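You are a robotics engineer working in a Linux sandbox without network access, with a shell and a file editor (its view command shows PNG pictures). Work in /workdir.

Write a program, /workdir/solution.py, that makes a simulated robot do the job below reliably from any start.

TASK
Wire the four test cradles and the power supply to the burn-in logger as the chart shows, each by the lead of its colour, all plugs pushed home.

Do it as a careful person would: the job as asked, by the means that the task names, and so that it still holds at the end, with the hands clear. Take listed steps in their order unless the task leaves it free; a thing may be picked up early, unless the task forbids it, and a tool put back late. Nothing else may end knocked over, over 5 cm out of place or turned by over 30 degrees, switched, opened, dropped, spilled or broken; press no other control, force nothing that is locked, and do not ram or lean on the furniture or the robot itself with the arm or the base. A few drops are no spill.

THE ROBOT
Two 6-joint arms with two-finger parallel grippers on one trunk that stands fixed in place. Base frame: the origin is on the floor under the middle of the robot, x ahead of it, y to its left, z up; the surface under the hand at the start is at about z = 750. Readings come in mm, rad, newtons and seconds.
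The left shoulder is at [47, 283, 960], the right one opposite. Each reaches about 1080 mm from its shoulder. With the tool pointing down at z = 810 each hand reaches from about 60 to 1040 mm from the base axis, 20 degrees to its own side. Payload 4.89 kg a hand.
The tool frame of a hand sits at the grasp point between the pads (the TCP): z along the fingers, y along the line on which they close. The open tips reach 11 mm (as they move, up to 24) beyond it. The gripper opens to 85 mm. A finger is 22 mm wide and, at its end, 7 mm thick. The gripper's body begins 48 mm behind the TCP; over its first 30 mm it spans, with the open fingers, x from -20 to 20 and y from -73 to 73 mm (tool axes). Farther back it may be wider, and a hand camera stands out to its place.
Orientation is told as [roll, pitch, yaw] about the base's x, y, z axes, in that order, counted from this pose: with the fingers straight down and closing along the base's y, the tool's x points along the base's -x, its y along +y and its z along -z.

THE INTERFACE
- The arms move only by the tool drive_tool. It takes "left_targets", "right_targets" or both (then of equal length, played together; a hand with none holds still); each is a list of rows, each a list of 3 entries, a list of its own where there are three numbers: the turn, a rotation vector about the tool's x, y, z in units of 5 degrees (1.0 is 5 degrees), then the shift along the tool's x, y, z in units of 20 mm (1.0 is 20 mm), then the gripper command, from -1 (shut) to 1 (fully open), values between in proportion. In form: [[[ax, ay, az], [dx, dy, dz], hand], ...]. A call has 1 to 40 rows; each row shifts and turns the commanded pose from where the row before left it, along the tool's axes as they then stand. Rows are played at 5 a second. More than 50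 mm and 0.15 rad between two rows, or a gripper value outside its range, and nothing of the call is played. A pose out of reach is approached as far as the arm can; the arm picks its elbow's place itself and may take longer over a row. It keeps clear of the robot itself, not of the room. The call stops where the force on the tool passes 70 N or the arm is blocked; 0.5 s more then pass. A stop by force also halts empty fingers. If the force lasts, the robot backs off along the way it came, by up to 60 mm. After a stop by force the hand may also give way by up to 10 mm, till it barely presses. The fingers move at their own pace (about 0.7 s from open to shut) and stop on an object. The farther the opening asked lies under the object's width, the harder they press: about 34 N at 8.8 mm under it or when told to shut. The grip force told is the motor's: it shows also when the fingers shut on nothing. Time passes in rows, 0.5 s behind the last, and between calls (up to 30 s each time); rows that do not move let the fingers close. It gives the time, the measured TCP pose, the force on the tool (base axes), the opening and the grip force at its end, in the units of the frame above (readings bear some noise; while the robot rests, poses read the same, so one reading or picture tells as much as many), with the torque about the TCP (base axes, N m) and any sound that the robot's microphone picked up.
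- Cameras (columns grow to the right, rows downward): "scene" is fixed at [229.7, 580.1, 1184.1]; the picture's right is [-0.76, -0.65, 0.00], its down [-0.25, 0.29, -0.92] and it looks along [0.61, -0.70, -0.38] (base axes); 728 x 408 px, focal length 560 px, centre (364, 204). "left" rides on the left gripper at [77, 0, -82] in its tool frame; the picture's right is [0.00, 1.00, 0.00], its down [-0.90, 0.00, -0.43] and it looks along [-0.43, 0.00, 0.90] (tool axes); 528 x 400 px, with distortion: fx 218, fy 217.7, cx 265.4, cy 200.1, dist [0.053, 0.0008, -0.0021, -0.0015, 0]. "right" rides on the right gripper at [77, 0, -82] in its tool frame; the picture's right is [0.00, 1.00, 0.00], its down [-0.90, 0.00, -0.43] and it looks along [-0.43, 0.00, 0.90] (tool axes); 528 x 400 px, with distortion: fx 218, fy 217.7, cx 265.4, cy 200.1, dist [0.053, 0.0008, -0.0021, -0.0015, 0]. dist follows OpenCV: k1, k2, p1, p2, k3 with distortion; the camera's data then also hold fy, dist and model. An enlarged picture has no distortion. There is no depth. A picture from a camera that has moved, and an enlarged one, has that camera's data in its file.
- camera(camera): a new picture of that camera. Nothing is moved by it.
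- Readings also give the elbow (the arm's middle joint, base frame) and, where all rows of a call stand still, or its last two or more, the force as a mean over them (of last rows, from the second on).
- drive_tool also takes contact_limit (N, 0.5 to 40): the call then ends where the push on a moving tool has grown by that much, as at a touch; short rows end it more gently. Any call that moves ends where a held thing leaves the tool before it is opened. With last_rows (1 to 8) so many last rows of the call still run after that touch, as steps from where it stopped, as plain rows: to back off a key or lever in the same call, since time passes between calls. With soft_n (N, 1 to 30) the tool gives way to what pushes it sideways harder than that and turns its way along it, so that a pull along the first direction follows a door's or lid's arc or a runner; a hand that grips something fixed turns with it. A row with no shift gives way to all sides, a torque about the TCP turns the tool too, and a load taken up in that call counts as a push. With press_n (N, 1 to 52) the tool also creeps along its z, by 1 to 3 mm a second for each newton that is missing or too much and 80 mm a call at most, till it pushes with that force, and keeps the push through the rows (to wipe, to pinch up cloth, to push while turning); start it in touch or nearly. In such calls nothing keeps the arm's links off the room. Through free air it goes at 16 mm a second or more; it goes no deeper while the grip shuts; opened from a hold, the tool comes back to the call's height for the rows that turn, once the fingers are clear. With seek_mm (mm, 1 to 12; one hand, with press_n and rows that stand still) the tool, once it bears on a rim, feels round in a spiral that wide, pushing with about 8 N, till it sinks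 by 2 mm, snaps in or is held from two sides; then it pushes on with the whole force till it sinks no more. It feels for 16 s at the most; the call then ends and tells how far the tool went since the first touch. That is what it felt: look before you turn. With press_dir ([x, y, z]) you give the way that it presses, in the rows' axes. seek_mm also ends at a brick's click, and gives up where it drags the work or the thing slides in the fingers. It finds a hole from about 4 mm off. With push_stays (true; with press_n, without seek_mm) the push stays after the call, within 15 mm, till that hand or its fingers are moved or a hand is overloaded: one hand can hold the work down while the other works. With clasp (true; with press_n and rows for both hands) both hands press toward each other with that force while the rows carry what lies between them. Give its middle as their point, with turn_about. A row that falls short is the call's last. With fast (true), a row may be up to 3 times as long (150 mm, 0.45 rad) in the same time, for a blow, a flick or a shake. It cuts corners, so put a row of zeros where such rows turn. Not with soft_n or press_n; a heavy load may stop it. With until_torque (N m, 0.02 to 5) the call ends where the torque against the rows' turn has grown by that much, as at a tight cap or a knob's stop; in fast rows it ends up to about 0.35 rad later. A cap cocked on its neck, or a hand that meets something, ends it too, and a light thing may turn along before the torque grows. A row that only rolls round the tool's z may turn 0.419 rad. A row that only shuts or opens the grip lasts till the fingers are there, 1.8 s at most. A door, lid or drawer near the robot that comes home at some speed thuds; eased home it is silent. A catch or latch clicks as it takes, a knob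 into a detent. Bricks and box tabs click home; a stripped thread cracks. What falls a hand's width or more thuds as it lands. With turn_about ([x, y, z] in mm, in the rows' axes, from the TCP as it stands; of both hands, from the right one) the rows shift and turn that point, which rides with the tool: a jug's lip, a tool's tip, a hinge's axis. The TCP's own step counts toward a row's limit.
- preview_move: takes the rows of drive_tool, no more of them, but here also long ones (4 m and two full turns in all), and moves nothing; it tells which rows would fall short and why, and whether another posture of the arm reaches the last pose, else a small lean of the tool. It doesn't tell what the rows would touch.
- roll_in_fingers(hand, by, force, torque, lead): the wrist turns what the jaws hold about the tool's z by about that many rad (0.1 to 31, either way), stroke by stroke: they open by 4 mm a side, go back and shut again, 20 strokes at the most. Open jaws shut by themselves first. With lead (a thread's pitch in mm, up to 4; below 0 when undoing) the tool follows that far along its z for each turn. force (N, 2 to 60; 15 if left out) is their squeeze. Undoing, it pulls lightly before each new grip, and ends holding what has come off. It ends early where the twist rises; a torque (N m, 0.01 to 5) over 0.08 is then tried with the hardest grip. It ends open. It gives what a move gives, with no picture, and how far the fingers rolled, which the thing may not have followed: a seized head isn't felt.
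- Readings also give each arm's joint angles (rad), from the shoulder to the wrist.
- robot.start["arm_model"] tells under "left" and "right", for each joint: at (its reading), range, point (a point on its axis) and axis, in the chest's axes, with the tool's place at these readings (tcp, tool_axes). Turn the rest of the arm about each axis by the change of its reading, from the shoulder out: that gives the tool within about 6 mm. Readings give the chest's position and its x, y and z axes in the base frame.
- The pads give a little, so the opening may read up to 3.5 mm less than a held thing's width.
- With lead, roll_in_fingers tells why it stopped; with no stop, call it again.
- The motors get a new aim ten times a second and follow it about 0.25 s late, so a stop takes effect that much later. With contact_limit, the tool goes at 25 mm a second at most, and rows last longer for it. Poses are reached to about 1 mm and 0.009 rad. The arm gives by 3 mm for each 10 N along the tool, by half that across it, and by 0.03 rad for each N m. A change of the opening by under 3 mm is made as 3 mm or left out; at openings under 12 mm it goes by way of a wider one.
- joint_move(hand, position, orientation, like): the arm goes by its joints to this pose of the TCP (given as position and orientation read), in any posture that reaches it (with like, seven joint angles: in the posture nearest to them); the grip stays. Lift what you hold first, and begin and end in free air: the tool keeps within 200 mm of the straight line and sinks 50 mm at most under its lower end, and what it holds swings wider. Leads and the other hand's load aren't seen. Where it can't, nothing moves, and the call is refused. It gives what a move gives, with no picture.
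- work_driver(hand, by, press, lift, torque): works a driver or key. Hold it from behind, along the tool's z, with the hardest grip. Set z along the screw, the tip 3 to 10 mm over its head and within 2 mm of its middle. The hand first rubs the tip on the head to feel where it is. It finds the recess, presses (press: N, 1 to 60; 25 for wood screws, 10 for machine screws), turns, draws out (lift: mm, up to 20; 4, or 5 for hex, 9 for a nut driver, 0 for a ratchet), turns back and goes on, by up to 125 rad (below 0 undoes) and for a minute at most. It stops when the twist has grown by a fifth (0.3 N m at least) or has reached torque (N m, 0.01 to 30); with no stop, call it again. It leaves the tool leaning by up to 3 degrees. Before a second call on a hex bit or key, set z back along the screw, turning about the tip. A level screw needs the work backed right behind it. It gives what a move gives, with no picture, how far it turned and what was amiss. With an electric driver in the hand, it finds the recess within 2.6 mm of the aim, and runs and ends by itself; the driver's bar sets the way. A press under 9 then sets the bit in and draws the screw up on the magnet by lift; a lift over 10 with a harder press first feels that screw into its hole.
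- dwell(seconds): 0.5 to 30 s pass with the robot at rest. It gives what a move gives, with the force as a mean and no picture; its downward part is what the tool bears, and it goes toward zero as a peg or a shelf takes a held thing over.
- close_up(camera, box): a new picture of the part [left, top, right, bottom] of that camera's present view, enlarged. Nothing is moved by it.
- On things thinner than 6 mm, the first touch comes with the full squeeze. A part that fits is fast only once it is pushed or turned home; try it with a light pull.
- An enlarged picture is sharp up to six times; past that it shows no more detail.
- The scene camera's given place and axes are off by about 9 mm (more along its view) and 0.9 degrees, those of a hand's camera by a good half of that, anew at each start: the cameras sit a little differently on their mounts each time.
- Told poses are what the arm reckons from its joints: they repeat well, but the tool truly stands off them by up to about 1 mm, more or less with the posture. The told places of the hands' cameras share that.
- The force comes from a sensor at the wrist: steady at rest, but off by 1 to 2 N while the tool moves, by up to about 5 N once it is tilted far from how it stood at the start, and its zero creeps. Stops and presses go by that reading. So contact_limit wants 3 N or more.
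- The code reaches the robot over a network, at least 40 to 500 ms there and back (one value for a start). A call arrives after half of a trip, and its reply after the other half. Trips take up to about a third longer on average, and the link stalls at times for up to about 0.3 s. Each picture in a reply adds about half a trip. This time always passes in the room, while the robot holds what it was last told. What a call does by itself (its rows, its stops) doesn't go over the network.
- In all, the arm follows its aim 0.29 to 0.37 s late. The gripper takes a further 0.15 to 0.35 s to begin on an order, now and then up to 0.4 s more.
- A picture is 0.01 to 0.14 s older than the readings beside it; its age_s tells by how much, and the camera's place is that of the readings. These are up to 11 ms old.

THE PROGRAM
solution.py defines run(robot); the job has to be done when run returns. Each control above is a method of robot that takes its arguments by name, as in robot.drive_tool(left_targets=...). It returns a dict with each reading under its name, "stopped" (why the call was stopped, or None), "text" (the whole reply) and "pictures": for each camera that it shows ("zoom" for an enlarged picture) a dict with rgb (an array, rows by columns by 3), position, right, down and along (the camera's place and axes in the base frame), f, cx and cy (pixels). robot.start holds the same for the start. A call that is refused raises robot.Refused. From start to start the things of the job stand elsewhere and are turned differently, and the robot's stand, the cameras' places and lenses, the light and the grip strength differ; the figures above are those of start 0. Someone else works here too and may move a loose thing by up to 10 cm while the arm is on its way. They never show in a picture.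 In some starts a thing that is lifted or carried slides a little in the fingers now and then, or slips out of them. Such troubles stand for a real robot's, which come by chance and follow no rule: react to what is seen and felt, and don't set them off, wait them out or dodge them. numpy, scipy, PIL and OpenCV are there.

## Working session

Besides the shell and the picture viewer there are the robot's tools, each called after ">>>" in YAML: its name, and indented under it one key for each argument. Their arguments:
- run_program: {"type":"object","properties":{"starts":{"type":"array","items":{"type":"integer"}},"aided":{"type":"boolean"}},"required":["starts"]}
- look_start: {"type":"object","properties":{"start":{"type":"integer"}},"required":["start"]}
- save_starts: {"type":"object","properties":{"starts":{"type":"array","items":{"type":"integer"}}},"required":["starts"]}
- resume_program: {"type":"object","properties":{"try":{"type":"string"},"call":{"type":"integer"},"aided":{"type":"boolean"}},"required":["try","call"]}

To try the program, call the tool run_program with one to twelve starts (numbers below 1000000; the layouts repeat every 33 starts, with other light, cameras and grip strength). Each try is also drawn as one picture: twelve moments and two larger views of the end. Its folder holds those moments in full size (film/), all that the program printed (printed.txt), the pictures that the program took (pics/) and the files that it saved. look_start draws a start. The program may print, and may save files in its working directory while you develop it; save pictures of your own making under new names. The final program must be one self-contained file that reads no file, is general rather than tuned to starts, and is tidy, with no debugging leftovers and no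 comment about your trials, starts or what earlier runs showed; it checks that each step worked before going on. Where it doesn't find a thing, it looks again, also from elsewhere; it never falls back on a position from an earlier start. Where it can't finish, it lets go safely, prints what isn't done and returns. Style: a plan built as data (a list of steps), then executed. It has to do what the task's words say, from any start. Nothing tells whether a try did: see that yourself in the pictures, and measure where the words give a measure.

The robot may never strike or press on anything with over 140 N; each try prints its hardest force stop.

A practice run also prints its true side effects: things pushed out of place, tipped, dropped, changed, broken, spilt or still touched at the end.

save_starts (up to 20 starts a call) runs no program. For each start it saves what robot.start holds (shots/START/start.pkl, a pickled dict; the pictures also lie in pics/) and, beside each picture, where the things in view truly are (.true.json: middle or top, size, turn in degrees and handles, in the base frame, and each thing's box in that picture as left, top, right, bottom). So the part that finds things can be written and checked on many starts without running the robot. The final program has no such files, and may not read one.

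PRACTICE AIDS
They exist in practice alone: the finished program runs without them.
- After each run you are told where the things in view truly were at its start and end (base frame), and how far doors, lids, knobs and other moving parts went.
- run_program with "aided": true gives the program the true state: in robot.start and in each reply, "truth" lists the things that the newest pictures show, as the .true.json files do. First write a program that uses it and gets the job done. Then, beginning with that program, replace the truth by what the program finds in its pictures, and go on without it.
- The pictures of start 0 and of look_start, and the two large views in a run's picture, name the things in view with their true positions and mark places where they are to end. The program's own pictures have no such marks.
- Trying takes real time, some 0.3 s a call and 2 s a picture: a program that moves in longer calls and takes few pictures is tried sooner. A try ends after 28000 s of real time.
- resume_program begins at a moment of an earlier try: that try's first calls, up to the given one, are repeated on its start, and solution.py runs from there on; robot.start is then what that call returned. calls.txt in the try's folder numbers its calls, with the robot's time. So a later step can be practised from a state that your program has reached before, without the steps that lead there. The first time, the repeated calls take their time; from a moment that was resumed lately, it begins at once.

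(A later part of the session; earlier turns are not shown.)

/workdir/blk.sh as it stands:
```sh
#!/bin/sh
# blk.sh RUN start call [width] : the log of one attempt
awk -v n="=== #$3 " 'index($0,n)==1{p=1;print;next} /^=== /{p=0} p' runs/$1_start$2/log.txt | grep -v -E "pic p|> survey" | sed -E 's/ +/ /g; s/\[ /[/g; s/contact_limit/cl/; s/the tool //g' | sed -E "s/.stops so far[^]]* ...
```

>>> run_program:
  starts: [257,244,232,234,235,237,238,239,240,241,242,243]
  aided: true

```text
start 257: the program ran to its end; ended at 1728 s after 768 calls; force stops 0; side effects: none; picture: runs/023_start257/film.png
truly, at the start (base frame, mm): black lead middle [799.0, 25.0, 754.0]; round black plug middle [799.0, 246.0, 754.0], turned 0.0 degrees; round black plug middle [827.0, -193.0, 754.0], turned -163.0 degrees; red lead middle [798.0, -164.0, 753.0]; narrow red plug middle [820.0, 54.0, 755.0], turned -8.0 degrees; wide red plug middle [780.0, -384.0, 754.0], turned 175.0 degrees; blue lead middle [804.0, -51.0, 754.0]; narrow blue plug middle [820.0, 168.0, 754.0], turned -4.0 degrees; wide blue plug middle [818.0, -268.0, 755.0], turned -163.0 degrees; yellow lead middle [726.0, -75.0, 752.0]; wide yellow plug middle [720.0, 147.0, 754.0], turned 2.0 degrees; narrow yellow plug middle [732.0, -295.0, 754.0], turned -178.0 degrees; white lead middle [689.0, 84.0, 752.0]; wide white plug middle [736.0, 301.0, 754.0], turned -12.0 degrees; narrow white plug middle [643.0, -131.0, 754.0], turned 168.0 degrees; scroll wheel middle [920.0, -255.0, 830.0], turned to -0.0 degrees (shut 0.0, open 360.0)
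truly, at the end (base frame, mm): black lead middle [758.0, 157.0, 769.0]; round black plug middle [842.0, 310.0, 792.0], turned -90.0 degrees; round black plug middle [842.0, 5.0, 792.0], turned -90.0 degrees; red lead middle [753.0, 65.0, 768.0]; narrow red plug middle [840.0, 209.0, 792.0], turned -90.0 degrees; wide red plug middle [841.0, -78.0, 792.0], turned -91.0 degrees; blue lead middle [730.0, 29.0, 770.0]; narrow blue plug middle [840.0, 105.0, 792.0], turned -90.0 degrees; wide blue plug middle [841.0, -39.0, 792.0], turned -90.0 degrees; yellow lead middle [727.0, -201.0, 771.0]; wide yellow plug middle [841.0, -156.0, 792.0], turned -90.0 degrees; narrow yellow plug middle [840.0, -255.0, 792.0], turned -90.0 degrees; white lead middle [741.0, -238.0, 770.0]; wide white plug middle [841.0, -117.0, 792.0], turned -90.0 degrees; narrow white plug middle [840.0, -361.0, 792.0], turned -90.0 degrees; scroll wheel middle [920.0, -255.0, 830.0], turned to -0.0 degrees (shut 0.0, open 360.0)
truly, parts that move: scroll wheel turns from 0 (shut) to 360 (open) degrees: -0 at the start, -0 to -0 on the way, -0 at the end; right mouse button turns from 0 (shut) to 1 (open) degrees: -0 at the start, -0 to -0 on the way, -0 at the end; left mouse button turns from 0 (shut) to 1 (open) degrees: -0 at the start, -0 to -0 on the way, -0 at the end; yellow thumb button slides from 0 (shut) to 1 (open) mm: -0 at the start, -0 to -0 on the way, -0 at the end

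start 244: the program ran to its end; ended at 1014 s after 492 calls; force stops 0; side effects: none; picture: runs/023_start244/film.png
truly, at the start (base frame, mm): black lead middle [811.0, -1.0, 752.0]; round black plug middle [818.0, 221.0, 754.0], turned -2.0 degrees; round black plug middle [804.0, -223.0, 754.0], turned 178.0 degrees; red lead middle [763.0, -54.0, 753.0]; narrow red plug middle [758.0, 165.0, 754.0], turned 1.0 degrees; wide red plug middle [770.0, -273.0, 755.0], turned -170.0 degrees; blue lead middle [758.0, 28.0, 753.0]; narrow blue plug middle [776.0, 247.0, 754.0], turned -5.0 degrees; wide blue plug middle [740.0, -192.0, 754.0], turned 175.0 degrees; yellow lead middle [757.0, -165.0, 753.0]; wide yellow plug middle [715.0, 51.0, 754.0], turned 2.0 degrees; narrow yellow plug middle [814.0, -378.0, 754.0], turned -167.0 degrees; white lead middle [631.0, -95.0, 752.0]; wide white plug middle [631.0, 126.0, 754.0], turned 0.0 degrees; narrow white plug middle [632.0, -315.0, 754.0], turned -180.0 degrees; scroll wheel middle [920.0, -255.0, 830.0], turned to -0.0 degrees (shut 0.0, open 360.0)
truly, at the end (base frame, mm): black lead middle [757.0, 157.0, 769.0]; round black plug middle [842.0, 310.0, 792.0], turned -90.0 degrees; round black plug middle [842.0, 5.0, 792.0], turned -90.0 degrees; red lead middle [752.0, 64.0, 769.0]; narrow red plug middle [840.0, 209.0, 792.0], turned -90.0 degrees; wide red plug middle [841.0, -78.0, 792.0], turned -90.0 degrees; blue lead middle [730.0, 27.0, 771.0]; narrow blue plug middle [840.0, 104.0, 793.0], turned -90.0 degrees; wide blue plug middle [841.0, -39.0, 792.0], turned -90.0 degrees; yellow lead middle [727.0, -202.0, 771.0]; wide yellow plug middle [841.0, -156.0,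 792.0], turned -90.0 degrees; narrow yellow plug middle [840.0, -255.0, 792.0], turned -90.0 degrees; white lead middle [741.0, -237.0, 770.0]; wide white plug middle [841.0, -117.0, 792.0], turned -90.0 degrees; narrow white plug middle [840.0, -360.0, 792.0], turned -90.0 degrees; scroll wheel middle [921.0, 210.0, 830.0], turned to -0.0 degrees (shut 0.0, open 360.0)
truly, parts that move: scroll wheel turns from 0 (shut) to 360 (open) degrees: -0 at the start, -0 to -0 on the way, -0 at the end; right mouse button turns from 0 (shut) to 1 (open) degrees: -0 at the start, -0 to -0 on the way, -0 at the end; left mouse button turns from 0 (shut) to 1 (open) degrees: -0 at the start, -0 to -0 on the way, -0 at the end

start 232: the program ran to its end; ended at 976 s after 541 calls; force stops 0; side effects: none; picture: runs/023_start232/film.png
truly, at the start (base frame, mm): black lead middle [815.0, 6.0, 752.0]; round black plug middle [831.0, 228.0, 754.0], turned -4.0 degrees; round black plug middle [798.0, -215.0, 754.0], turned 176.0 degrees; red lead middle [776.0, -114.0, 753.0]; narrow red plug middle [741.0, 103.0, 755.0], turned 18.0 degrees; wide red plug middle [784.0, -335.0, 754.0], turned -179.0 degrees; blue lead middle [773.0, 84.0, 752.0]; narrow blue plug middle [817.0, 300.0, 754.0], turned -12.0 degrees; wide blue plug middle [727.0, -133.0, 754.0], turned 168.0 degrees; yellow lead middle [670.0, -135.0, 753.0]; wide yellow plug middle [629.0, 81.0, 754.0], turned 1.0 degrees; narrow yellow plug middle [712.0, -350.0, 754.0], turned -169.0 degrees; white lead middle [662.0, 10.0, 752.0]; wide white plug middle [674.0, 229.0, 754.0], turned -3.0 degrees; narrow white plug middle [649.0, -208.0, 754.0], turned -175.0 degrees
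truly, at the end (base frame, mm): black lead middle [758.0, 157.0, 769.0]; round black plug middle [842.0, 310.0, 792.0], turned -90.0 degrees; round black plug middle [842.0, 5.0, 792.0], turned -90.0 degrees; red lead middle [752.0, 65.0, 769.0]; narrow red plug middle [840.0, 210.0, 792.0], turned -90.0 degrees; wide red plug middle [841.0, -78.0, 792.0], turned -90.0 degrees; blue lead middle [729.0, 28.0, 770.0]; narrow blue plug middle [840.0, 105.0, 792.0], turned -90.0 degrees; wide blue plug middle [841.0, -39.0, 792.0], turned -90.0 degrees; yellow lead middle [727.0, -200.0, 771.0]; wide yellow plug middle [841.0, -156.0, 792.0], turned -90.0 degrees; narrow yellow plug middle [840.0, -255.0, 792.0], turned -90.0 degrees; white lead middle [741.0, -237.0, 770.0]; wide white plug middle [841.0, -117.0, 792.0], turned -90.0 degrees; narrow white plug middle [840.0, -360.0, 792.0], turned -90.0 degrees; scroll wheel middle [920.0, -255.0, 830.0], turned to -0.0 degrees (shut 0.0, open 360.0)
truly, parts that move: scroll wheel turns from 0 (shut) to 360 (open) degrees: -0 at the start, -0 to -0 on the way, -0 at the end; right mouse button turns from 0 (shut) to 1 (open) degrees: -0 at the start, -0 to -0 on the way, -0 at the end; left mouse button turns from 0 (shut) to 1 (open) degrees: -0 at the start, -0 to -0 on the way, -0 at the end

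start 234: the program ran to its end; ended at 866 s after 395 calls; force stops 0; side effects: none; picture: runs/023_start234/film.png
truly, at the start (base frame, mm): black lead middle [793.0, 33.0, 753.0]; round black plug middle [782.0, 254.0, 754.0], turned 4.0 degrees; round black plug middle [805.0, -188.0, 755.0], turned -175.0 degrees; red lead middle [775.0, -57.0, 752.0]; narrow red plug middle [746.0, 160.0, 754.0], turned 15.0 degrees; wide red plug middle [792.0, -278.0, 754.0], turned 179.0 degrees; blue lead middle [727.0, -2.0, 752.0]; narrow blue plug middle [720.0, 219.0, 754.0], turned 2.0 degrees; wide blue plug middle [733.0, -223.0, 754.0], turned -178.0 degrees; yellow lead middle [778.0, -156.0, 753.0]; wide yellow plug middle [822.0, 58.0, 754.0], turned -8.0 degrees; narrow yellow plug middle [756.0, -369.0, 754.0], turned -170.0 degrees; white lead middle [645.0, -73.0, 752.0]; wide white plug middle [678.0, 146.0, 754.0], turned -8.0 degrees; narrow white plug middle [613.0, -291.0, 754.0], turned 172.0 degrees; scroll wheel middle [921.0, 210.0, 830.0], turned to -0.0 degrees (shut 0.0, open 360.0)
truly, at the end (base frame, mm): black lead middle [756.0, 155.0, 771.0]; round black plug middle [842.0, 310.0, 792.0], turned -90.0 degrees; round black plug middle [842.0, 5.0, 792.0], turned -90.0 degrees; red lead middle [752.0, 65.0, 768.0]; narrow red plug middle [840.0, 209.0, 792.0], turned -90.0 degrees; wide red plug middle [841.0, -78.0, 792.0], turned -90.0 degrees; blue lead middle [730.0, 27.0, 770.0]; narrow blue plug middle [840.0, 105.0, 792.0], turned -90.0 degrees; wide blue plug middle [841.0, -39.0, 792.0], turned -90.0 degrees; yellow lead middle [727.0, -202.0, 771.0]; wide yellow plug middle [840.0, -156.0, 792.0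], turned -90.0 degrees; narrow yellow plug middle [840.0, -255.0, 792.0], turned -90.0 degrees; white lead middle [741.0, -238.0, 770.0]; wide white plug middle [841.0, -117.0, 792.0], turned -90.0 degrees; narrow white plug middle [840.0, -360.0, 792.0], turned -90.0 degrees; scroll wheel middle [920.0, -255.0, 830.0], turned to -0.0 degrees (shut 0.0, open 360.0)
truly, parts that move: scroll wheel turns from 0 (shut) to 360 (open) degrees: -0 at the start, -0 to -0 on the way, -0 at the end; right mouse button turns from 0 (shut) to 1 (open) degrees: -0 at the start, -0 to -0 on the way, -0 at the end; left mouse button turns from 0 (shut) to 1 (open) degrees: -0 at the start, -0 to -0 on the way, -0 at the end

start 235: the program ran to its end; ended at 881 s after 435 calls; force stops 0; side effects: none; picture: runs/023_start235/film.png
truly, at the start (base frame, mm): black lead middle [814.0, 89.0, 752.0]; round black plug middle [807.0, 311.0, 754.0], turned 2.0 degrees; round black plug middle [820.0, -132.0, 754.0], turned -178.0 degrees; red lead middle [799.0, 0.0, 752.0]; narrow red plug middle [776.0, 219.0, 754.0], turned 6.0 degrees; wide red plug middle [821.0, -220.0, 754.0], turned -174.0 degrees; blue lead middle [672.0, -21.0, 753.0]; narrow blue plug middle [718.0, 193.0, 754.0], turned -14.0 degrees; wide blue plug middle [644.0, -240.0, 754.0], turned 170.0 degrees; yellow lead middle [731.0, -139.0, 752.0]; wide yellow plug middle [707.0, 81.0, 754.0], turned 13.0 degrees; narrow yellow plug middle [752.0, -358.0, 754.0], turned -174.0 degrees; white lead middle [663.0, -103.0, 752.0]; wide white plug middle [647.0, 116.0, 754.0], turned 5.0 degrees; narrow white plug middle [680.0, -321.0, 754.0], turned -180.0 degrees
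truly, at the end (base frame, mm): black lead middle [757.0, 157.0, 769.0]; round black plug middle [842.0, 310.0, 792.0], turned -90.0 degrees; round black plug middle [842.0, 5.0, 792.0], turned -90.0 degrees; red lead middle [752.0, 64.0, 769.0]; narrow red plug middle [840.0, 209.0, 792.0], turned -90.0 degrees; wide red plug middle [841.0, -78.0, 792.0], turned -90.0 degrees; blue lead middle [730.0, 26.0, 770.0]; narrow blue plug middle [840.0, 104.0, 792.0], turned -90.0 degrees; wide blue plug middle [841.0, -39.0, 792.0], turned -90.0 degrees; yellow lead middle [727.0, -202.0, 771.0]; wide yellow plug middle [841.0, -156.0, 792.0], turned -90.0 degrees; narrow yellow plug middle [840.0, -255.0, 792.0], turned -90.0 degrees; white lead middle [741.0, -237.0, 769.0]; wide white plug middle [841.0, -117.0, 792.0], turned -90.0 degrees; narrow white plug middle [840.0, -360.0, 791.0], turned -90.0 degrees; scroll wheel middle [920.0, -255.0, 830.0], turned to -0.0 degrees (shut 0.0, open 360.0)
truly, parts that move: scroll wheel turns from 0 (shut) to 360 (open) degrees: -0 at the start, -0 to -0 on the way, -0 at the end; right mouse button turns from 0 (shut) to 1 (open) degrees: -0 at the start, -0 to -0 on the way, -0 at the end; left mouse button turns from 0 (shut) to 1 (open) degrees: -0 at the start, -0 to -0 on the way, -0 at the end

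start 237: the program ran to its end; ended at 868 s after 441 calls; force stops 0; side effects: none; picture: runs/023_start237/film.png
truly, at the start (base frame, mm): black lead middle [816.0, -109.0, 752.0]; round black plug middle [811.0, 112.0, 754.0], turned 1.0 degrees; round black plug middle [820.0, -331.0, 754.0], turned -179.0 degrees; red lead middle [773.0, -95.0, 752.0]; narrow red plug middle [772.0, 124.0, 754.0], turned -2.0 degrees; wide red plug middle [770.0, -315.0, 754.0], turned 180.0 degrees; blue lead middle [764.0, 22.0, 753.0]; narrow blue plug middle [801.0, 236.0, 754.0], turned -9.0 degrees; wide blue plug middle [734.0, -192.0, 754.0], turned -176.0 degrees; yellow lead middle [675.0, -135.0, 752.0]; wide yellow plug middle [627.0, 81.0, 754.0], turned 9.0 degrees; narrow yellow plug middle [721.0, -350.0, 754.0], turned -168.0 degrees; white lead middle [681.0, 28.0, 753.0]; wide white plug middle [737.0, 241.0, 754.0], turned -12.0 degrees; narrow white plug middle [641.0, -185.0, 754.0], turned -176.0 degrees; scroll wheel middle [920.0, 160.0, 830.0], turned to -0.0 degrees (shut 0.0, open 360.0)
truly, at the end (base frame, mm): black lead middle [757.0, 107.0, 769.0]; round black plug middle [842.0, 260.0, 792.0], turned -90.0 degrees; round black plug middle [842.0, -45.0, 792.0], turned -90.0 degrees; red lead middle [752.0, 15.0, 768.0]; narrow red plug middle [840.0, 160.0, 792.0], turned -90.0 degrees; wide red plug middle [841.0, -128.0, 791.0], turned -91.0 degrees; blue lead middle [730.0, -23.0, 769.0]; narrow blue plug middle [840.0, 55.0, 792.0], turned -90.0 degrees; wide blue plug middle [841.0, -89.0, 792.0], turned -90.0 degrees; yellow lead middle [727.0, -254.0, 768.0]; wide yellow plug middle [841.0, -206.0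, 792.0], turned -90.0 degrees; narrow yellow plug middle [840.0, -306.0, 791.0], turned -88.0 degrees; white lead middle [740.0, -285.0, 772.0]; wide white plug middle [841.0, -167.0, 792.0], turned -90.0 degrees; narrow white plug middle [840.0, -410.0, 791.0], turned -90.0 degrees; scroll wheel middle [920.0, -305.0, 830.0], turned to -0.0 degrees (shut 0.0, open 360.0)
truly, parts that move: scroll wheel turns from 0 (shut) to 360 (open) degrees: -0 at the start, -0 to -0 on the way, -0 at the end; right mouse button turns from 0 (shut) to 1 (open) degrees: -0 at the start, -0 to -0 on the way, -0 at the end; left mouse button turns from 0 (shut) to 1 (open) degrees: -0 at the start, -0 to -0 on the way, -0 at the end; yellow thumb button slides from 0 (shut) to 1 (open) mm: -0 at the start, -0 to -0 on the way, -0 at the end

start 238: the program ran to its end; ended at 842 s after 481 calls; force stops 0; side effects: none; picture: runs/023_start238/film.png
truly, at the start (base frame, mm): black lead middle [830.0, -38.0, 752.0]; round black plug middle [828.0, 184.0, 754.0], turned 0.0 degrees; round black plug middle [832.0, -260.0, 754.0], turned -180.0 degrees; red lead middle [796.0, 29.0, 752.0]; narrow red plug middle [816.0, 248.0, 754.0], turned -5.0 degrees; wide red plug middle [776.0, -192.0, 754.0], turned 175.0 degrees; blue lead middle [723.0, 62.0, 752.0]; narrow blue plug middle [715.0, 282.0, 754.0], turned 2.0 degrees; wide blue plug middle [730.0, -160.0, 754.0], turned -178.0 degrees; yellow lead middle [683.0, -185.0, 752.0]; wide yellow plug middle [710.0, 35.0, 754.0], turned -7.0 degrees; narrow yellow plug middle [656.0, -404.0, 754.0], turned 176.0 degrees; white lead middle [661.0, -90.0, 753.0]; wide white plug middle [637.0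, 130.0, 754.0], turned 5.0 degrees; narrow white plug middle [723.0, -298.0, 754.0], turned -152.0 degrees; right mouse button middle [929.0, 228.0, 833.0], turned to -0.0 degrees (shut 0.0, open 1.0)
truly, at the end (base frame, mm): black lead middle [757.0, 157.0, 769.0]; round black plug middle [842.0, 310.0, 792.0], turned -90.0 degrees; round black plug middle [842.0, 5.0, 792.0], turned -90.0 degrees; red lead middle [752.0, 64.0, 769.0]; narrow red plug middle [840.0, 209.0, 792.0], turned -90.0 degrees; wide red plug middle [841.0, -78.0, 792.0], turned -90.0 degrees; blue lead middle [730.0, 28.0, 771.0]; narrow blue plug middle [840.0, 105.0, 793.0], turned -90.0 degrees; wide blue plug middle [841.0, -39.0, 792.0], turned -90.0 degrees; yellow lead middle [727.0, -203.0, 769.0]; wide yellow plug middle [841.0, -156.0, 792.0], turned -90.0 degrees; narrow yellow plug middle [840.0, -255.0, 792.0], turned -90.0 degrees; white lead middle [739.0, -238.0, 773.0]; wide white plug middle [840.0, -118.0, 792.0], turned -87.0 degrees; narrow white plug middle [840.0, -361.0, 792.0], turned -90.0 degrees; scroll wheel middle [920.0, -255.0, 830.0], turned to -0.0 degrees (shut 0.0, open 360.0)
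truly, parts that move: right mouse button turns from 0 (shut) to 1 (open) degrees: -0 at the start, -0 to -0 on the way, -0 at the end; scroll wheel turns from 0 (shut) to 360 (open) degrees: -0 at the start, -0 to -0 on the way, -0 at the end; left mouse button turns from 0 (shut) to 1 (open) degrees: -0 at the start, -0 to -0 on the way, -0 at the end; yellow thumb button slides from 0 (shut) to 1 (open) mm: -0 at the start, -0 to -0 on the way, -0 at the end

start 239: the program ran to its end; ended at 795 s after 391 calls; force stops 0; side effects: none; picture: runs/023_start239/film.png
truly, at the start (base frame, mm): black lead middle [874.0, 36.0, 752.0]; round black plug middle [878.0, 258.0, 754.0], turned -1.0 degrees; round black plug middle [871.0, -185.0, 754.0], turned 179.0 degrees; red lead middle [851.0, -61.0, 752.0]; narrow red plug middle [858.0, 159.0, 754.0], turned 1.0 degrees; wide red plug middle [835.0, -281.0, 754.0], turned 175.0 degrees; blue lead middle [790.0, 8.0, 752.0]; narrow blue plug middle [797.0, 228.0, 754.0], turned -2.0 degrees; wide blue plug middle [782.0, -214.0, 754.0], turned 178.0 degrees; yellow lead middle [752.0, -217.0, 753.0]; wide yellow plug middle [693.0, -7.0, 754.0], turned 14.0 degrees; narrow yellow plug middle [796.0, -432.0, 754.0], turned -165.0 degrees; white lead middle [724.0, -4.0, 752.0]; wide white plug middle [714.0, 214.0, 754.0], turned -2.0 degrees; narrow white plug middle [710.0, -221.0, 754.0], turned -180.0 degrees
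truly, at the end (base frame, mm): black lead middle [806.0, 108.0, 769.0]; round black plug middle [892.0, 260.0, 792.0], turned -90.0 degrees; round black plug middle [890.0, -45.0, 792.0], turned -91.0 degrees; red lead middle [802.0, 14.0, 769.0]; narrow red plug middle [890.0, 160.0, 792.0], turned -90.0 degrees; wide red plug middle [891.0, -128.0, 792.0], turned -90.0 degrees; blue lead middle [779.0, -22.0, 769.0]; narrow blue plug middle [890.0, 55.0, 791.0], turned -90.0 degrees; wide blue plug middle [891.0, -89.0, 791.0], turned -89.0 degrees; yellow lead middle [777.0, -251.0, 770.0]; wide yellow plug middle [891.0, -206.0, 792.0], turned -90.0 degrees; narrow yellow plug middle [890.0, -305.0, 792.0], turned -90.0 degrees; white lead middle [791.0, -287.0, 770.0]; wide white plug middle [891.0, -167.0, 792.0], turned -90.0 degrees; narrow white plug middle [890.0, -410.0, 792.0], turned -90.0 degrees; scroll wheel middle [970.0, 160.0, 830.0], turned to -0.0 degrees (shut 0.0, open 360.0)
truly, parts that move: scroll wheel turns from 0 (shut) to 360 (open) degrees: -0 at the start, -0 to -0 on the way, -0 at the end; right mouse button turns from 0 (shut) to 1 (open) degrees: -0 at the start, -0 to -0 on the way, -0 at the end; left mouse button turns from 0 (shut) to 1 (open) degrees: -0 at the start, -0 to -0 on the way, -0 at the end

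start 240: the program ran to its end; ended at 908 s after 511 calls; force stops 0; side effects: none; picture: runs/023_start240/film.png
truly, at the start (base frame, mm): black lead middle [787.0, 165.0, 752.0]; round black plug middle [789.0, 386.0, 754.0], turned -1.0 degrees; round black plug middle [786.0, -54.0, 754.0], turned -170.0 degrees; red lead middle [762.0, 12.0, 753.0]; narrow red plug middle [756.0, 232.0, 754.0], turned 1.0 degrees; wide red plug middle [766.0, -210.0, 754.0], turned -178.0 degrees; blue lead middle [792.0, 73.0, 753.0]; narrow blue plug middle [773.0, 292.0, 754.0], turned 5.0 degrees; wide blue plug middle [807.0, -148.0, 754.0], turned -176.0 degrees; yellow lead middle [765.0, -114.0, 752.0]; wide yellow plug middle [705.0, 100.0, 754.0], turned 15.0 degrees; narrow yellow plug middle [825.0, -326.0, 754.0], turned -164.0 degrees; white lead middle [698.0, -41.0, 752.0]; wide white plug middle [673.0, 179.0, 754.0], turned 7.0 degrees; narrow white plug middle [724.0, -260.0, 754.0], turned -173.0 degrees; scroll wheel middle [920.0, -260.0, 830.0], turned to -0.0 degrees (shut 0.0, open 360.0)
truly, at the end (base frame, mm): black lead middle [757.0, 257.0, 769.0]; round black plug middle [842.0, 410.0, 791.0], turned -90.0 degrees; round black plug middle [842.0, 105.0, 792.0], turned -90.0 degrees; red lead middle [752.0, 164.0, 768.0]; narrow red plug middle [840.0, 309.0, 792.0], turned -90.0 degrees; wide red plug middle [841.0, 22.0, 791.0], turned -91.0 degrees; blue lead middle [730.0, 126.0, 770.0]; narrow blue plug middle [840.0, 205.0, 792.0], turned -90.0 degrees; wide blue plug middle [841.0, 60.0, 792.0], turned -90.0 degrees; yellow lead middle [727.0, -102.0, 770.0]; wide yellow plug middle [841.0, -56.0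, 792.0], turned -90.0 degrees; narrow yellow plug middle [840.0, -155.0, 792.0], turned -90.0 degrees; white lead middle [740.0, -137.0, 769.0]; wide white plug middle [841.0, -17.0, 791.0], turned -89.0 degrees; narrow white plug middle [840.0, -260.0, 791.0], turned -90.0 degrees; scroll wheel middle [920.0, -155.0, 830.0], turned to -0.0 degrees (shut 0.0, open 360.0)
truly, parts that move: scroll wheel turns from 0 (shut) to 360 (open) degrees: -0 at the start, -0 to -0 on the way, -0 at the end; right mouse button turns from 0 (shut) to 1 (open) degrees: -0 at the start, -0 to -0 on the way, -0 at the end; left mouse button turns from 0 (shut) to 1 (open) degrees: -0 at the start, -0 to -0 on the way, -0 at the end; yellow thumb button slides from 0 (shut) to 1 (open) mm: -0 at the start, -0 to -0 on the way, -0 at the end

start 241: the program ran to its end; ended at 890 s after 397 calls; force stops 0; side effects: none; picture: runs/023_start241/film.png
truly, at the start (base frame, mm): black lead middle [884.0, -157.0, 752.0]; round black plug middle [882.0, 65.0, 754.0], turned 0.0 degrees; round black plug middle [884.0, -379.0, 754.0], turned -179.0 degrees; red lead middle [859.0, -227.0, 752.0]; narrow red plug middle [869.0, -8.0, 754.0], turned 1.0 degrees; wide red plug middle [845.0, -447.0, 754.0], turned 178.0 degrees; blue lead middle [830.0, -64.0, 753.0]; narrow blue plug middle [784.0, 152.0, 754.0], turned 12.0 degrees; wide blue plug middle [856.0, -282.0, 757.0], turned 173.0 degrees; yellow lead middle [733.0, -258.0, 753.0]; wide yellow plug middle [759.0, -38.0, 754.0], turned -4.0 degrees; narrow yellow plug middle [710.0, -477.0, 754.0], turned 175.0 degrees; white lead middle [749.0, -145.0, 752.0]; wide white plug middle [723.0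, 75.0, 754.0], turned 6.0 degrees; narrow white plug middle [774.0, -364.0, 754.0], turned -173.0 degrees
truly, at the end (base frame, mm): black lead middle [806.0, 55.0, 771.0]; round black plug middle [892.0, 210.0, 792.0], turned -89.0 degrees; round black plug middle [892.0, -95.0, 792.0], turned -90.0 degrees; red lead middle [802.0, -34.0, 768.0]; narrow red plug middle [890.0, 110.0, 792.0], turned -90.0 degrees; wide red plug middle [891.0, -178.0, 792.0], turned -90.0 degrees; blue lead middle [780.0, -73.0, 770.0]; narrow blue plug middle [890.0, 5.0, 792.0], turned -90.0 degrees; wide blue plug middle [891.0, -139.0, 792.0], turned -90.0 degrees; yellow lead middle [777.0, -301.0, 771.0]; wide yellow plug middle [891.0, -256.0, 792.0], turned -90.0 degrees; narrow yellow plug middle [890.0, -355.0, 792.0], turned -90.0 degrees; white lead middle [791.0, -337.0, 769.0]; wide white plug middle [891.0, -217.0, 792.0], turned -90.0 degrees; narrow white plug middle [890.0, -460.0, 792.0], turned -90.0 degrees; scroll wheel middle [970.0, 110.0, 830.0], turned to -0.0 degrees (shut 0.0, open 360.0)
truly, parts that move: right mouse button turns from 0 (shut) to 1 (open) degrees: -0 at the start, -0 to -0 on the way, -0 at the end; scroll wheel turns from 0 (shut) to 360 (open) degrees: -0 at the start, -0 to -0 on the way, -0 at the end; left mouse button turns from 0 (shut) to 1 (open) degrees: -0 at the start, -0 to -0 on the way, -0 at the end

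start 242: the program ran to its end; ended at 1775 s after 974 calls; force stops 0; side effects: none; picture: runs/023_start242/film.png
truly, at the start (base frame, mm): black lead middle [873.0, -70.0, 753.0]; round black plug middle [860.0, 150.0, 754.0], turned 3.0 degrees; round black plug middle [878.0, -291.0, 754.0], turned -178.0 degrees; red lead middle [869.0, -133.0, 752.0]; narrow red plug middle [894.0, 85.0, 754.0], turned -10.0 degrees; wide red plug middle [864.0, -354.0, 754.0], turned 179.0 degrees; blue lead middle [795.0, 51.0, 752.0]; narrow blue plug middle [798.0, 271.0, 754.0], turned -1.0 degrees; wide blue plug middle [790.0, -171.0, 754.0], turned 179.0 degrees; yellow lead middle [772.0, -156.0, 755.0]; wide yellow plug middle [767.0, 51.0, 755.0], turned 22.0 degrees; narrow yellow plug middle [745.0, -365.0, 754.0], turned -171.0 degrees; white lead middle [738.0, -57.0, 752.0]; wide white plug middle [683.0, 157.0, 754.0], turned 14.0 degrees; narrow white plug middle [791.0, -271.0, 754.0], turned -172.0 degrees
truly, at the end (base frame, mm): black lead middle [750.0, 165.0, 770.0]; round black plug middle [609.0, 191.0, 689.0], turned 100.0 degrees; round black plug middle [891.0, 259.0, 792.0], turned -87.0 degrees; red lead middle [801.0, 15.0, 769.0]; narrow red plug middle [890.0, 160.0, 792.0], turned -90.0 degrees; wide red plug middle [891.0, -128.0, 792.0], turned -90.0 degrees; blue lead middle [794.0, 21.0, 772.0]; narrow blue plug middle [890.0, 55.0, 793.0], turned -91.0 degrees; wide blue plug middle [891.0, -89.0, 792.0], turned -90.0 degrees; yellow lead middle [777.0, -251.0, 771.0]; wide yellow plug middle [891.0, -206.0, 792.0], turned -90.0 degrees; narrow yellow plug middle [890.0, -305.0, 792.0], turned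 -90.0 degrees; white lead middle [791.0, -287.0, 770.0]; wide white plug middle [891.0, -167.0, 792.0], turned -90.0 degrees; narrow white plug middle [890.0, -410.0, 792.0], turned -90.0 degrees; scroll wheel middle [970.0, -305.0, 830.0], turned to -0.0 degrees (shut 0.0, open 360.0)
truly, parts that move: scroll wheel turns from 0 (shut) to 360 (open) degrees: -0 at the start, -0 to -0 on the way, -0 at the end; right mouse button turns from 0 (shut) to 1 (open) degrees: -0 at the start, -0 to -0 on the way, -0 at the end; left mouse button turns from 0 (shut) to 1 (open) degrees: -0 at the start, -0 to -0 on the way, -0 at the end; yellow thumb button slides from 0 (shut) to 1 (open) mm: -0 at the start, -0 to -0 on the way, -0 at the end
not done: a round plug of the black lead is not in its socket

start 243: the program ran to its end; ended at 897 s after 513 calls; force stops 0; side effects: none; picture: runs/023_start243/film.png
truly, at the start (base frame, mm): black lead middle [812.0, -2.0, 752.0]; round black plug middle [803.0, 219.0, 754.0], turned 2.0 degrees; round black plug middle [820.0, -224.0, 754.0], turned -178.0 degrees; red lead middle [786.0, -71.0, 752.0]; narrow red plug middle [756.0, 147.0, 754.0], turned 8.0 degrees; wide red plug middle [815.0, -291.0, 754.0], turned -172.0 degrees; blue lead middle [742.0, 43.0, 752.0]; narrow blue plug middle [737.0, 263.0, 754.0], turned 1.0 degrees; wide blue plug middle [747.0, -178.0, 754.0], turned -179.0 degrees; yellow lead middle [722.0, -87.0, 752.0]; wide yellow plug middle [712.0, 133.0, 754.0], turned 1.0 degrees; narrow yellow plug middle [725.0, -306.0, 754.0], turned -174.0 degrees; white lead middle [693.0, -100.0, 753.0]; wide white plug middle [661.0, 116.0, 754.0], turned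 12.0 degrees; narrow white plug middle [754.0, -307.0, 755.0], turned -154.0 degrees
truly, at the end (base frame, mm): black lead middle [757.0, 157.0, 769.0]; round black plug middle [842.0, 310.0, 792.0], turned -90.0 degrees; round black plug middle [842.0, 5.0, 792.0], turned -90.0 degrees; red lead middle [756.0, 63.0, 764.0]; narrow red plug middle [840.0, 209.0, 792.0], turned -90.0 degrees; wide red plug middle [841.0, -78.0, 791.0], turned -90.0 degrees; blue lead middle [730.0, 31.0, 771.0]; narrow blue plug middle [840.0, 104.0, 792.0], turned -90.0 degrees; wide blue plug middle [841.0, -39.0, 792.0], turned -90.0 degrees; yellow lead middle [728.0, -203.0, 769.0]; wide yellow plug middle [841.0, -156.0, 792.0], turned -90.0 degrees; narrow yellow plug middle [840.0, -256.0, 792.0], turned -90.0 degrees; white lead middle [741.0, -237.0, 769.0]; wide white plug middle [841.0, -117.0, 791.0], turned -90.0 degrees; narrow white plug middle [840.0, -360.0, 792.0], turned -90.0 degrees; scroll wheel middle [921.0, 210.0, 830.0], turned to -0.0 degrees (shut 0.0, open 360.0)
truly, parts that move: scroll wheel turns from 0 (shut) to 360 (open) degrees: -0 at the start, -0 to -0 on the way, -0 at the end; right mouse button turns from 0 (shut) to 1 (open) degrees: -0 at the start, -0 to -0 on the way, -0 at the end; left mouse button turns from 0 (shut) to 1 (open) degrees: -0 at the start, -0 to -0 on the way, -0 at the end
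```

```bash
cd /workdir; cat src/*.py > solution.py; python sm.py 'runs/023_*' | sed 's/THUD//g'; grep -h -i "not done\|stopped" runs/023_*/printed.txt | head -20
```

```text
232(1) 10/10: Y= W= R= B=r10 K=OD#117 K=:SLIP#143 K= Kr+ Kl+ WwF:SLIP#236 WwF:SLIP#257 WwF:SLIP#278 Ww+ WnF:SLIP#320 Wn+ Rw+ Rn+ YwF:SLIP#408 Yw+ Yn+ Bw+ BnF:SLIP#495 Bn+h#515 real=1286
234(3) 10/10: W= K= Y=OD#72 Y= B= R= Rw+ Rn+ Ww+ Wn+ Kr+ Kl+ Yw+ Yn+ Bw+ Bn+ real=1118
235(4) 10/10: B= Y= W= R=O:SLIP#93 K=r13 R= Kr+ KlF:SLIP#188 Kl+ Ww+ Wn+h#254 Rw+ Rn+ Yw+ YnF:SLIP#350 Yn+ Bw+ Bn+ real=1137
237(6) 10/10: W= Y=:SLIP#49 Y= B= K=r10r13 R= KrF:SLIP#165 Kr+ Kl+ Yw+ Yn+ Rw+ Rn+ Ww+ WnF:SLIP#343 Wn+h~#361 Bw+ Bn+ real=1147
238(7) 10/10: W= R=r13 B= Y= K=r17O:SLIP#119 K=:SLIP#144 K= Kr+ Kl+ YwF:SLIP#237 Yw+ Yn+ Rw+ Rn+ WwF:SLIP#348 Ww+ Wn+ Bw+ BnF:SLIP#436 Bn+ real=1142
239(8) 10/10: Y= B= W= K=r15r13 R=r6 Kr+ Kl+ Ww+ Wn+ Rw+ Rn+ Yw+ Yn+ Bw+ BnF:SLIP#349 Bn+ real=1053
240(9) 10/10: B=r10r10 W= R=:SLIP#73 R=:SLIP#97 Y=OLEANT:HELD#121 Y=:SLIP#150 K= Y=:SLIP#196 R=r15!:MISS#220 R= Kr+ Kl+ Ww+ Wn+r6 Rw+ Rn+ YwF:SLIP#400 Yw+ Yn+ Bw+ Bn+ real=1266
241(10) 10/10: Y= W= K=r19!r19! B=r6 R=r10:SLIP#121 Rw+ Rn+ Ww+ WnF:SLIP#216 Wn+ Kr+ Kl+ Yw+ Yn+ Bw+ Bn+ real=1127
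242(11) 9/10: Y=:SLIP#27 Y= W= B= K=r10:SLIP#117 K=:NOROOM#137 K=:GONE#145 K=D#153 R=r10OD#173 R=:SLIP#199 R=:SLIP#223 R= K=S:NOTFOUND#268 K=S:NOTFOUND#291 K=S:NOTFOUND#314 K=S:NOTFOUND#337 K=S:NOTFOUND#360 K=S:NOTFOUND#383 K=S:NOTFOUND#406 K=S:NOTFOUND#429 KrS:NOTFOUND#452 KrS:NOTFOUND#475 KrS:NOTFOUND#498 KrS:NOTFOUND#521 KrS:NOTFOUND#544 Kl+r10h#567 Ww+ Wn+ RwF:SLIP#639 Rw+ Rn+h#683 Yw+ Yn+ Bw+ Bn+h~~#778 KrS:NOTFOUND#813 KrS:NOTFOUND#836 KrS:NOTFOUND#859 KrS:NOTFOUND#882 KrS:NOTFOUND#905 KrS:NOTFOUND#928 KrS:NOTFOUND#951 real=2114
243(12) 10/10: B= W= R=r10 Y= K=r13 Kr+ KlF:SLIP#163 KlF:SLIP#182 KlF:SLIP#200 Kl+ Ww+ Wn+h#265 Rw+ Rn+ Yw+ Yn+ BwF:SLIP#385 Bws#405 BwF:SLIP#426 Bwsr10:SLIP#446 Bw+! Bn+ real=1214
244(13) 10/10: W=:SLIP#27 W= Y=:SLIP#72 R=r10:SLIP#91 R=r10 Y=r10r10 B= K=r13 Kr+ Kl+ WwF:SLIP#253 Ww+ Wn+ Rw+ Rn+ Yw+ Yn+ Bw+ BnF:SLIP#429 BnF^:SLIP#449 Bn+ real=1271
257(26) 10/10: W= Y= K=DX#72 K=r15 R=r10DX#117 B=DX#137 B=DX#156 B=DX#175 B=:SLIP#194 R=DX#211 R=DX#230 R=DX#250 R=r6DX#270 R=OD#289 R=DX#314 R=r6DX#333 B=DX#353 B=r17!r10:MISS#373 B=DX#390 B=DX#410 B= R=DX#452 B=:SLIP#471 R= B= Kr+ Kl+ Ww+ Wn+ Rw+ Rn+ Yw+ Yn+ Bw+ Bn+ real=2361
not done: a round plug of the black lead is not in its socket
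```

```bash
cd /workdir; cat dev/ov.py; for c in 117 137 145 153; do ./blk.sh 023 242 $c 150 | grep -v "^ #"; done; python dev/ov.py 023 2 0.62 242:117 242:137 242:153 242:173
```

```text
exec(open('/workdir/dev/ld.py').read())
import re
# usage: ov.py RUN cols scale start:call ...  top view stitched from the survey pictures at or before that call
ims=[]
for a in sys.argv[4:]:
    st,n=a.split(':'); run='runs/%s_start%s'%(sys.argv[1],st)
    fs=sorted(glob.glob(run+'/p*_survey_?.pk'),key=lambda f:int(re.search(r'/p(\d+)_',f)[1])); fs=[f for f in fs if int(re.search(r'/p(\d+)_',f)[1])<=int(n)][-4:]
    ds=[load(f) for f in fs]; mid=np.mean([d['shot'].eye for d in ds],0); face=mid[0]+175
    X,Y=np.meshgrid(face+25-np.arange(310.),mid[1]+520-np.arange(1040.),indexing='ij'); P=np.dstack([X,Y,np.full(X.shape,754.)])
    out=np.zeros(X.shape+(3,),'f4'); best=np.full(X.shape,1e9)
    for d in ds:
        rgb,seen=d['shot'].rectified(P); dist=np.hypot(X-d['shot'].eye[0],Y-d['shot'].eye[1]); use=seen&(dist<best); out[use]=rgb[use]; best[use]=dist[use]
    ims.append(bgr(out*1.25,a))
mont(ims,int(sys.argv[2]),'v/a.png',float(sys.argv[3]))
=== #117 t=236 real=294 step black lay y=202 depth 140
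> close r-black(859,163,92|0.90)
> close r-black(878,-304,-88|0.87)
> best (0.1s) left shift w11 open20.0 [855.6 148.2 776.9] [-10. 0. 92.] h0 cost 13.0
> best (0.4s) right shift w11 open17.5 [869.4 -289.5 777.5] [15. 0. -88.] h0 cost 41.1
> close r-black(859,163,92|0.91)
> best (0.1s) left shift w11 open20.0 [855.9 148.1 776.9] [-10. 0. 92.] h0 cost 13.0
> grip left shift w11 open20.0 [855.9 148.1 776.9] [-10. 0. 92.] h0 cost 13.0
> took 11.5 [-14.6 0. 22.8]
> INJECT drop left stage 2 of 3 [612. 41. 1021.]
!!! do: the plug slipped out
> make_plan black>L140 red>L190 | yellow/black 1.8 black/yellow 1.4
=== #137 t=287 real=386 step black lay y=202 depth 140
> uncross False
> best (0.1s) left shift w11 open20.0 [638.2 -60.1 776.3] [0. -15. -17.] h0 cost 10.6
> best (0.1s) right shift w11 open20.0 [722.7 -70.4 776.3] [0. -15. -7.] h0 cost 11.1
> close r-black(649,-61,168|0.50)
> best (0.4s) None
!!! do: there is no room for the fingers
> make_plan black>L140 red>L190 | yellow/black 0.4 black/yellow 1.5
=== #145 t=302 real=405 step black lay y=202 depth 140
> best (0.1s) left shift w11 open20.0 [638.7 -60.9 776.3] [0. -15. -19.] h0 cost 10.6
> best (0.1s) right shift w11 open20.0 [723.5 -70.2 776.3] [0. -15. -7.] h0 cost 11.1
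!!! do: the plug is not where it was
> make_plan black>L140 red>L190 | black/yellow 1.7
=== #153 t=316 real=418 step black lay y=202 depth 140
> best (0.1s) left shift w11 open20.0 [638.3 -60.9 776.3] [0. -15. -18.] h0 cost 10.6
> best (0.1s) right shift w11 open20.0 [740.7 -74.3 776.3] [0. -15. 160.] h0 cost 8.5
> close r-black(742,-74,-6|0.81)
> best (0.1s) right shift w11 open20.0 [726.9 -72.4 776.3] [0. -15. -7.] h0 cost 9.4
> grip right shift w11 open20.0 [726.9 -72.4 776.3] [0. -15. -7.] h0 cost 9.4
> took 13.9 [-8.2 0. 24.8]
> spot (0.3s) black cost 189 [728. 276. 776.] [0. -15. 53.] anchor [670. -71.] span 435
> put_down None [85.2, 20.4]
> make_plan red>L190 black>L140 | 
```

View /workdir/v/a.png

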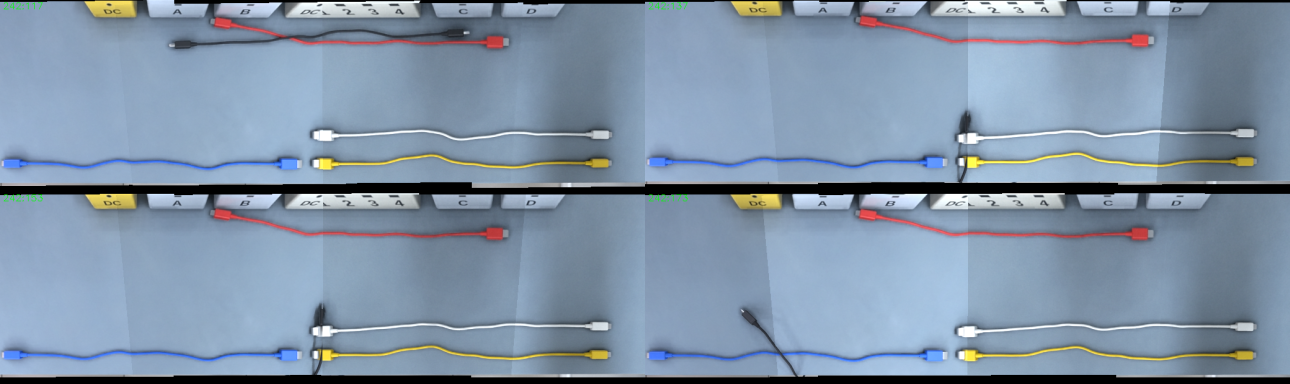

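```bash
cd /workdir; grep -E "^===|spot|make_plan" runs/023_start257/log.txt | cut -c1-150 | sed -n 12,45p; python dev/ov.py 023 2 0.62 257:117 257:137 257:156 257:175 257:194 257:211 257:230 257:250 257:270 257:289
```

```text
=== #117 t=247 real=350 step red lay y=252 depth 190
> spot (0.1s) red cost 39 [755.  54. 777.] [-10.   0. 105.] anchor [794. -72.] span 140
> spot (0.2s) blue cost 107 [ 740. -273.  777.] [  10.    0. -105.] anchor [798. -74.] span 209
> spot (0.1s) blue cost 107 [ 740. -273.  777.] [  10.    0. -105.] anchor [798. -74.] span 209
> make_plan blue>L236 red>L190 | red/blue 3.5 blue/red 2.0
=== #137 t=291 real=415 step blue lay y=252 depth 236
> spot (0.2s) red cost 38 [754.  54. 777.] [-10.   0. 114.] anchor [797. -29.] span 95
> spot (0.2s) blue cost 108 [ 706. -271.  776.] [   0.  -15. -112.] anchor [805. -30.] span 270
> spot (0.2s) blue cost 101 [ 723. -277.  776.] [   0.  -15. -108.] anchor [805. -30.] span 270
> make_plan blue>L236 red>L190 | red/blue 3.5 blue/red 1.9
=== #156 t=334 real=484 step blue lay y=252 depth 236
> spot (0.2s) red cost 40 [762.  40. 777.] [  0. -22. 112.] anchor [793. -32.] span 98
> spot (0.2s) blue cost 111 [ 753. -304.  777.] [   0.  -22. -100.] anchor [803. -33.] span 278
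> spot (0.2s) blue cost 101 [ 736. -292.  777.] [   0.  -22. -105.] anchor [803. -33.] span 278
> make_plan blue>L236 red>L190 | red/blue 3.2 blue/red 2.2
=== #175 t=379 real=549 step blue lay y=252 depth 236
> spot (0.2s) red cost 43 [766.  46. 777.] [  0. -22. 105.] anchor [790. -41.] span 107
> spot (0.1s) blue cost 105 [ 711. -303.  776.] [   0.   -8. -109.] anchor [799. -44.] span 282
> spot (0.1s) blue cost 102 [ 746. -315.  776.] [   0.   -8. -101.] anchor [799. -44.] span 282
> make_plan blue>L236 red>L190 | red/blue 3.6 blue/red 2.8
=== #194 t=423 real=614 step blue lay y=252 depth 236
> spot (0.1s) red cost 43 [764.  52. 780.] [  0.  -6. 102.] anchor [788. -56.] span 122
> spot (0.1s) blue cost 103 [ 721. -331.  774.] [   0.    0. -105.] anchor [795. -59.] span 283
> spot (0.1s) blue cost 103 [ 721. -331.  774.] [   0.    0. -105.] anchor [795. -59.] span 283
> make_plan red>L190 blue>L236 | red/blue 3.9 blue/red 3.2
=== #211 t=452 real=642 step red lay y=252 depth 190
> spot (0.1s) red cost 43 [764.  52. 780.] [  0.  -6. 102.] anchor [788. -56.] span 122
> spot (0.1s) blue cost 103 [ 729. -330.  776.] [   0.  -15. -103.] anchor [794. -57.] span 285
> spot (0.2s) blue cost 104 [ 729. -330.  776.] [   0.  -15. -103.] anchor [794. -57.] span 285
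> make_plan red>L190 blue>L236 | red/blue 3.3 blue/red 3.0
=== #230 t=496 real=706 step red lay y=252 depth 190
> spot (0.2s) red cost 44 [763.  52. 780.] [ 0. -6. 99.] anchor [784. -77.] span 143
> spot (0.2s) blue cost 104 [ 741. -346.  777.] [   0.  -22. -101.] anchor [794. -77.] span 285
> spot (0.2s) blue cost 104 [ 741. -346.  777.] [   0.  -22. -101.] anchor [794. -77.] span 285
```

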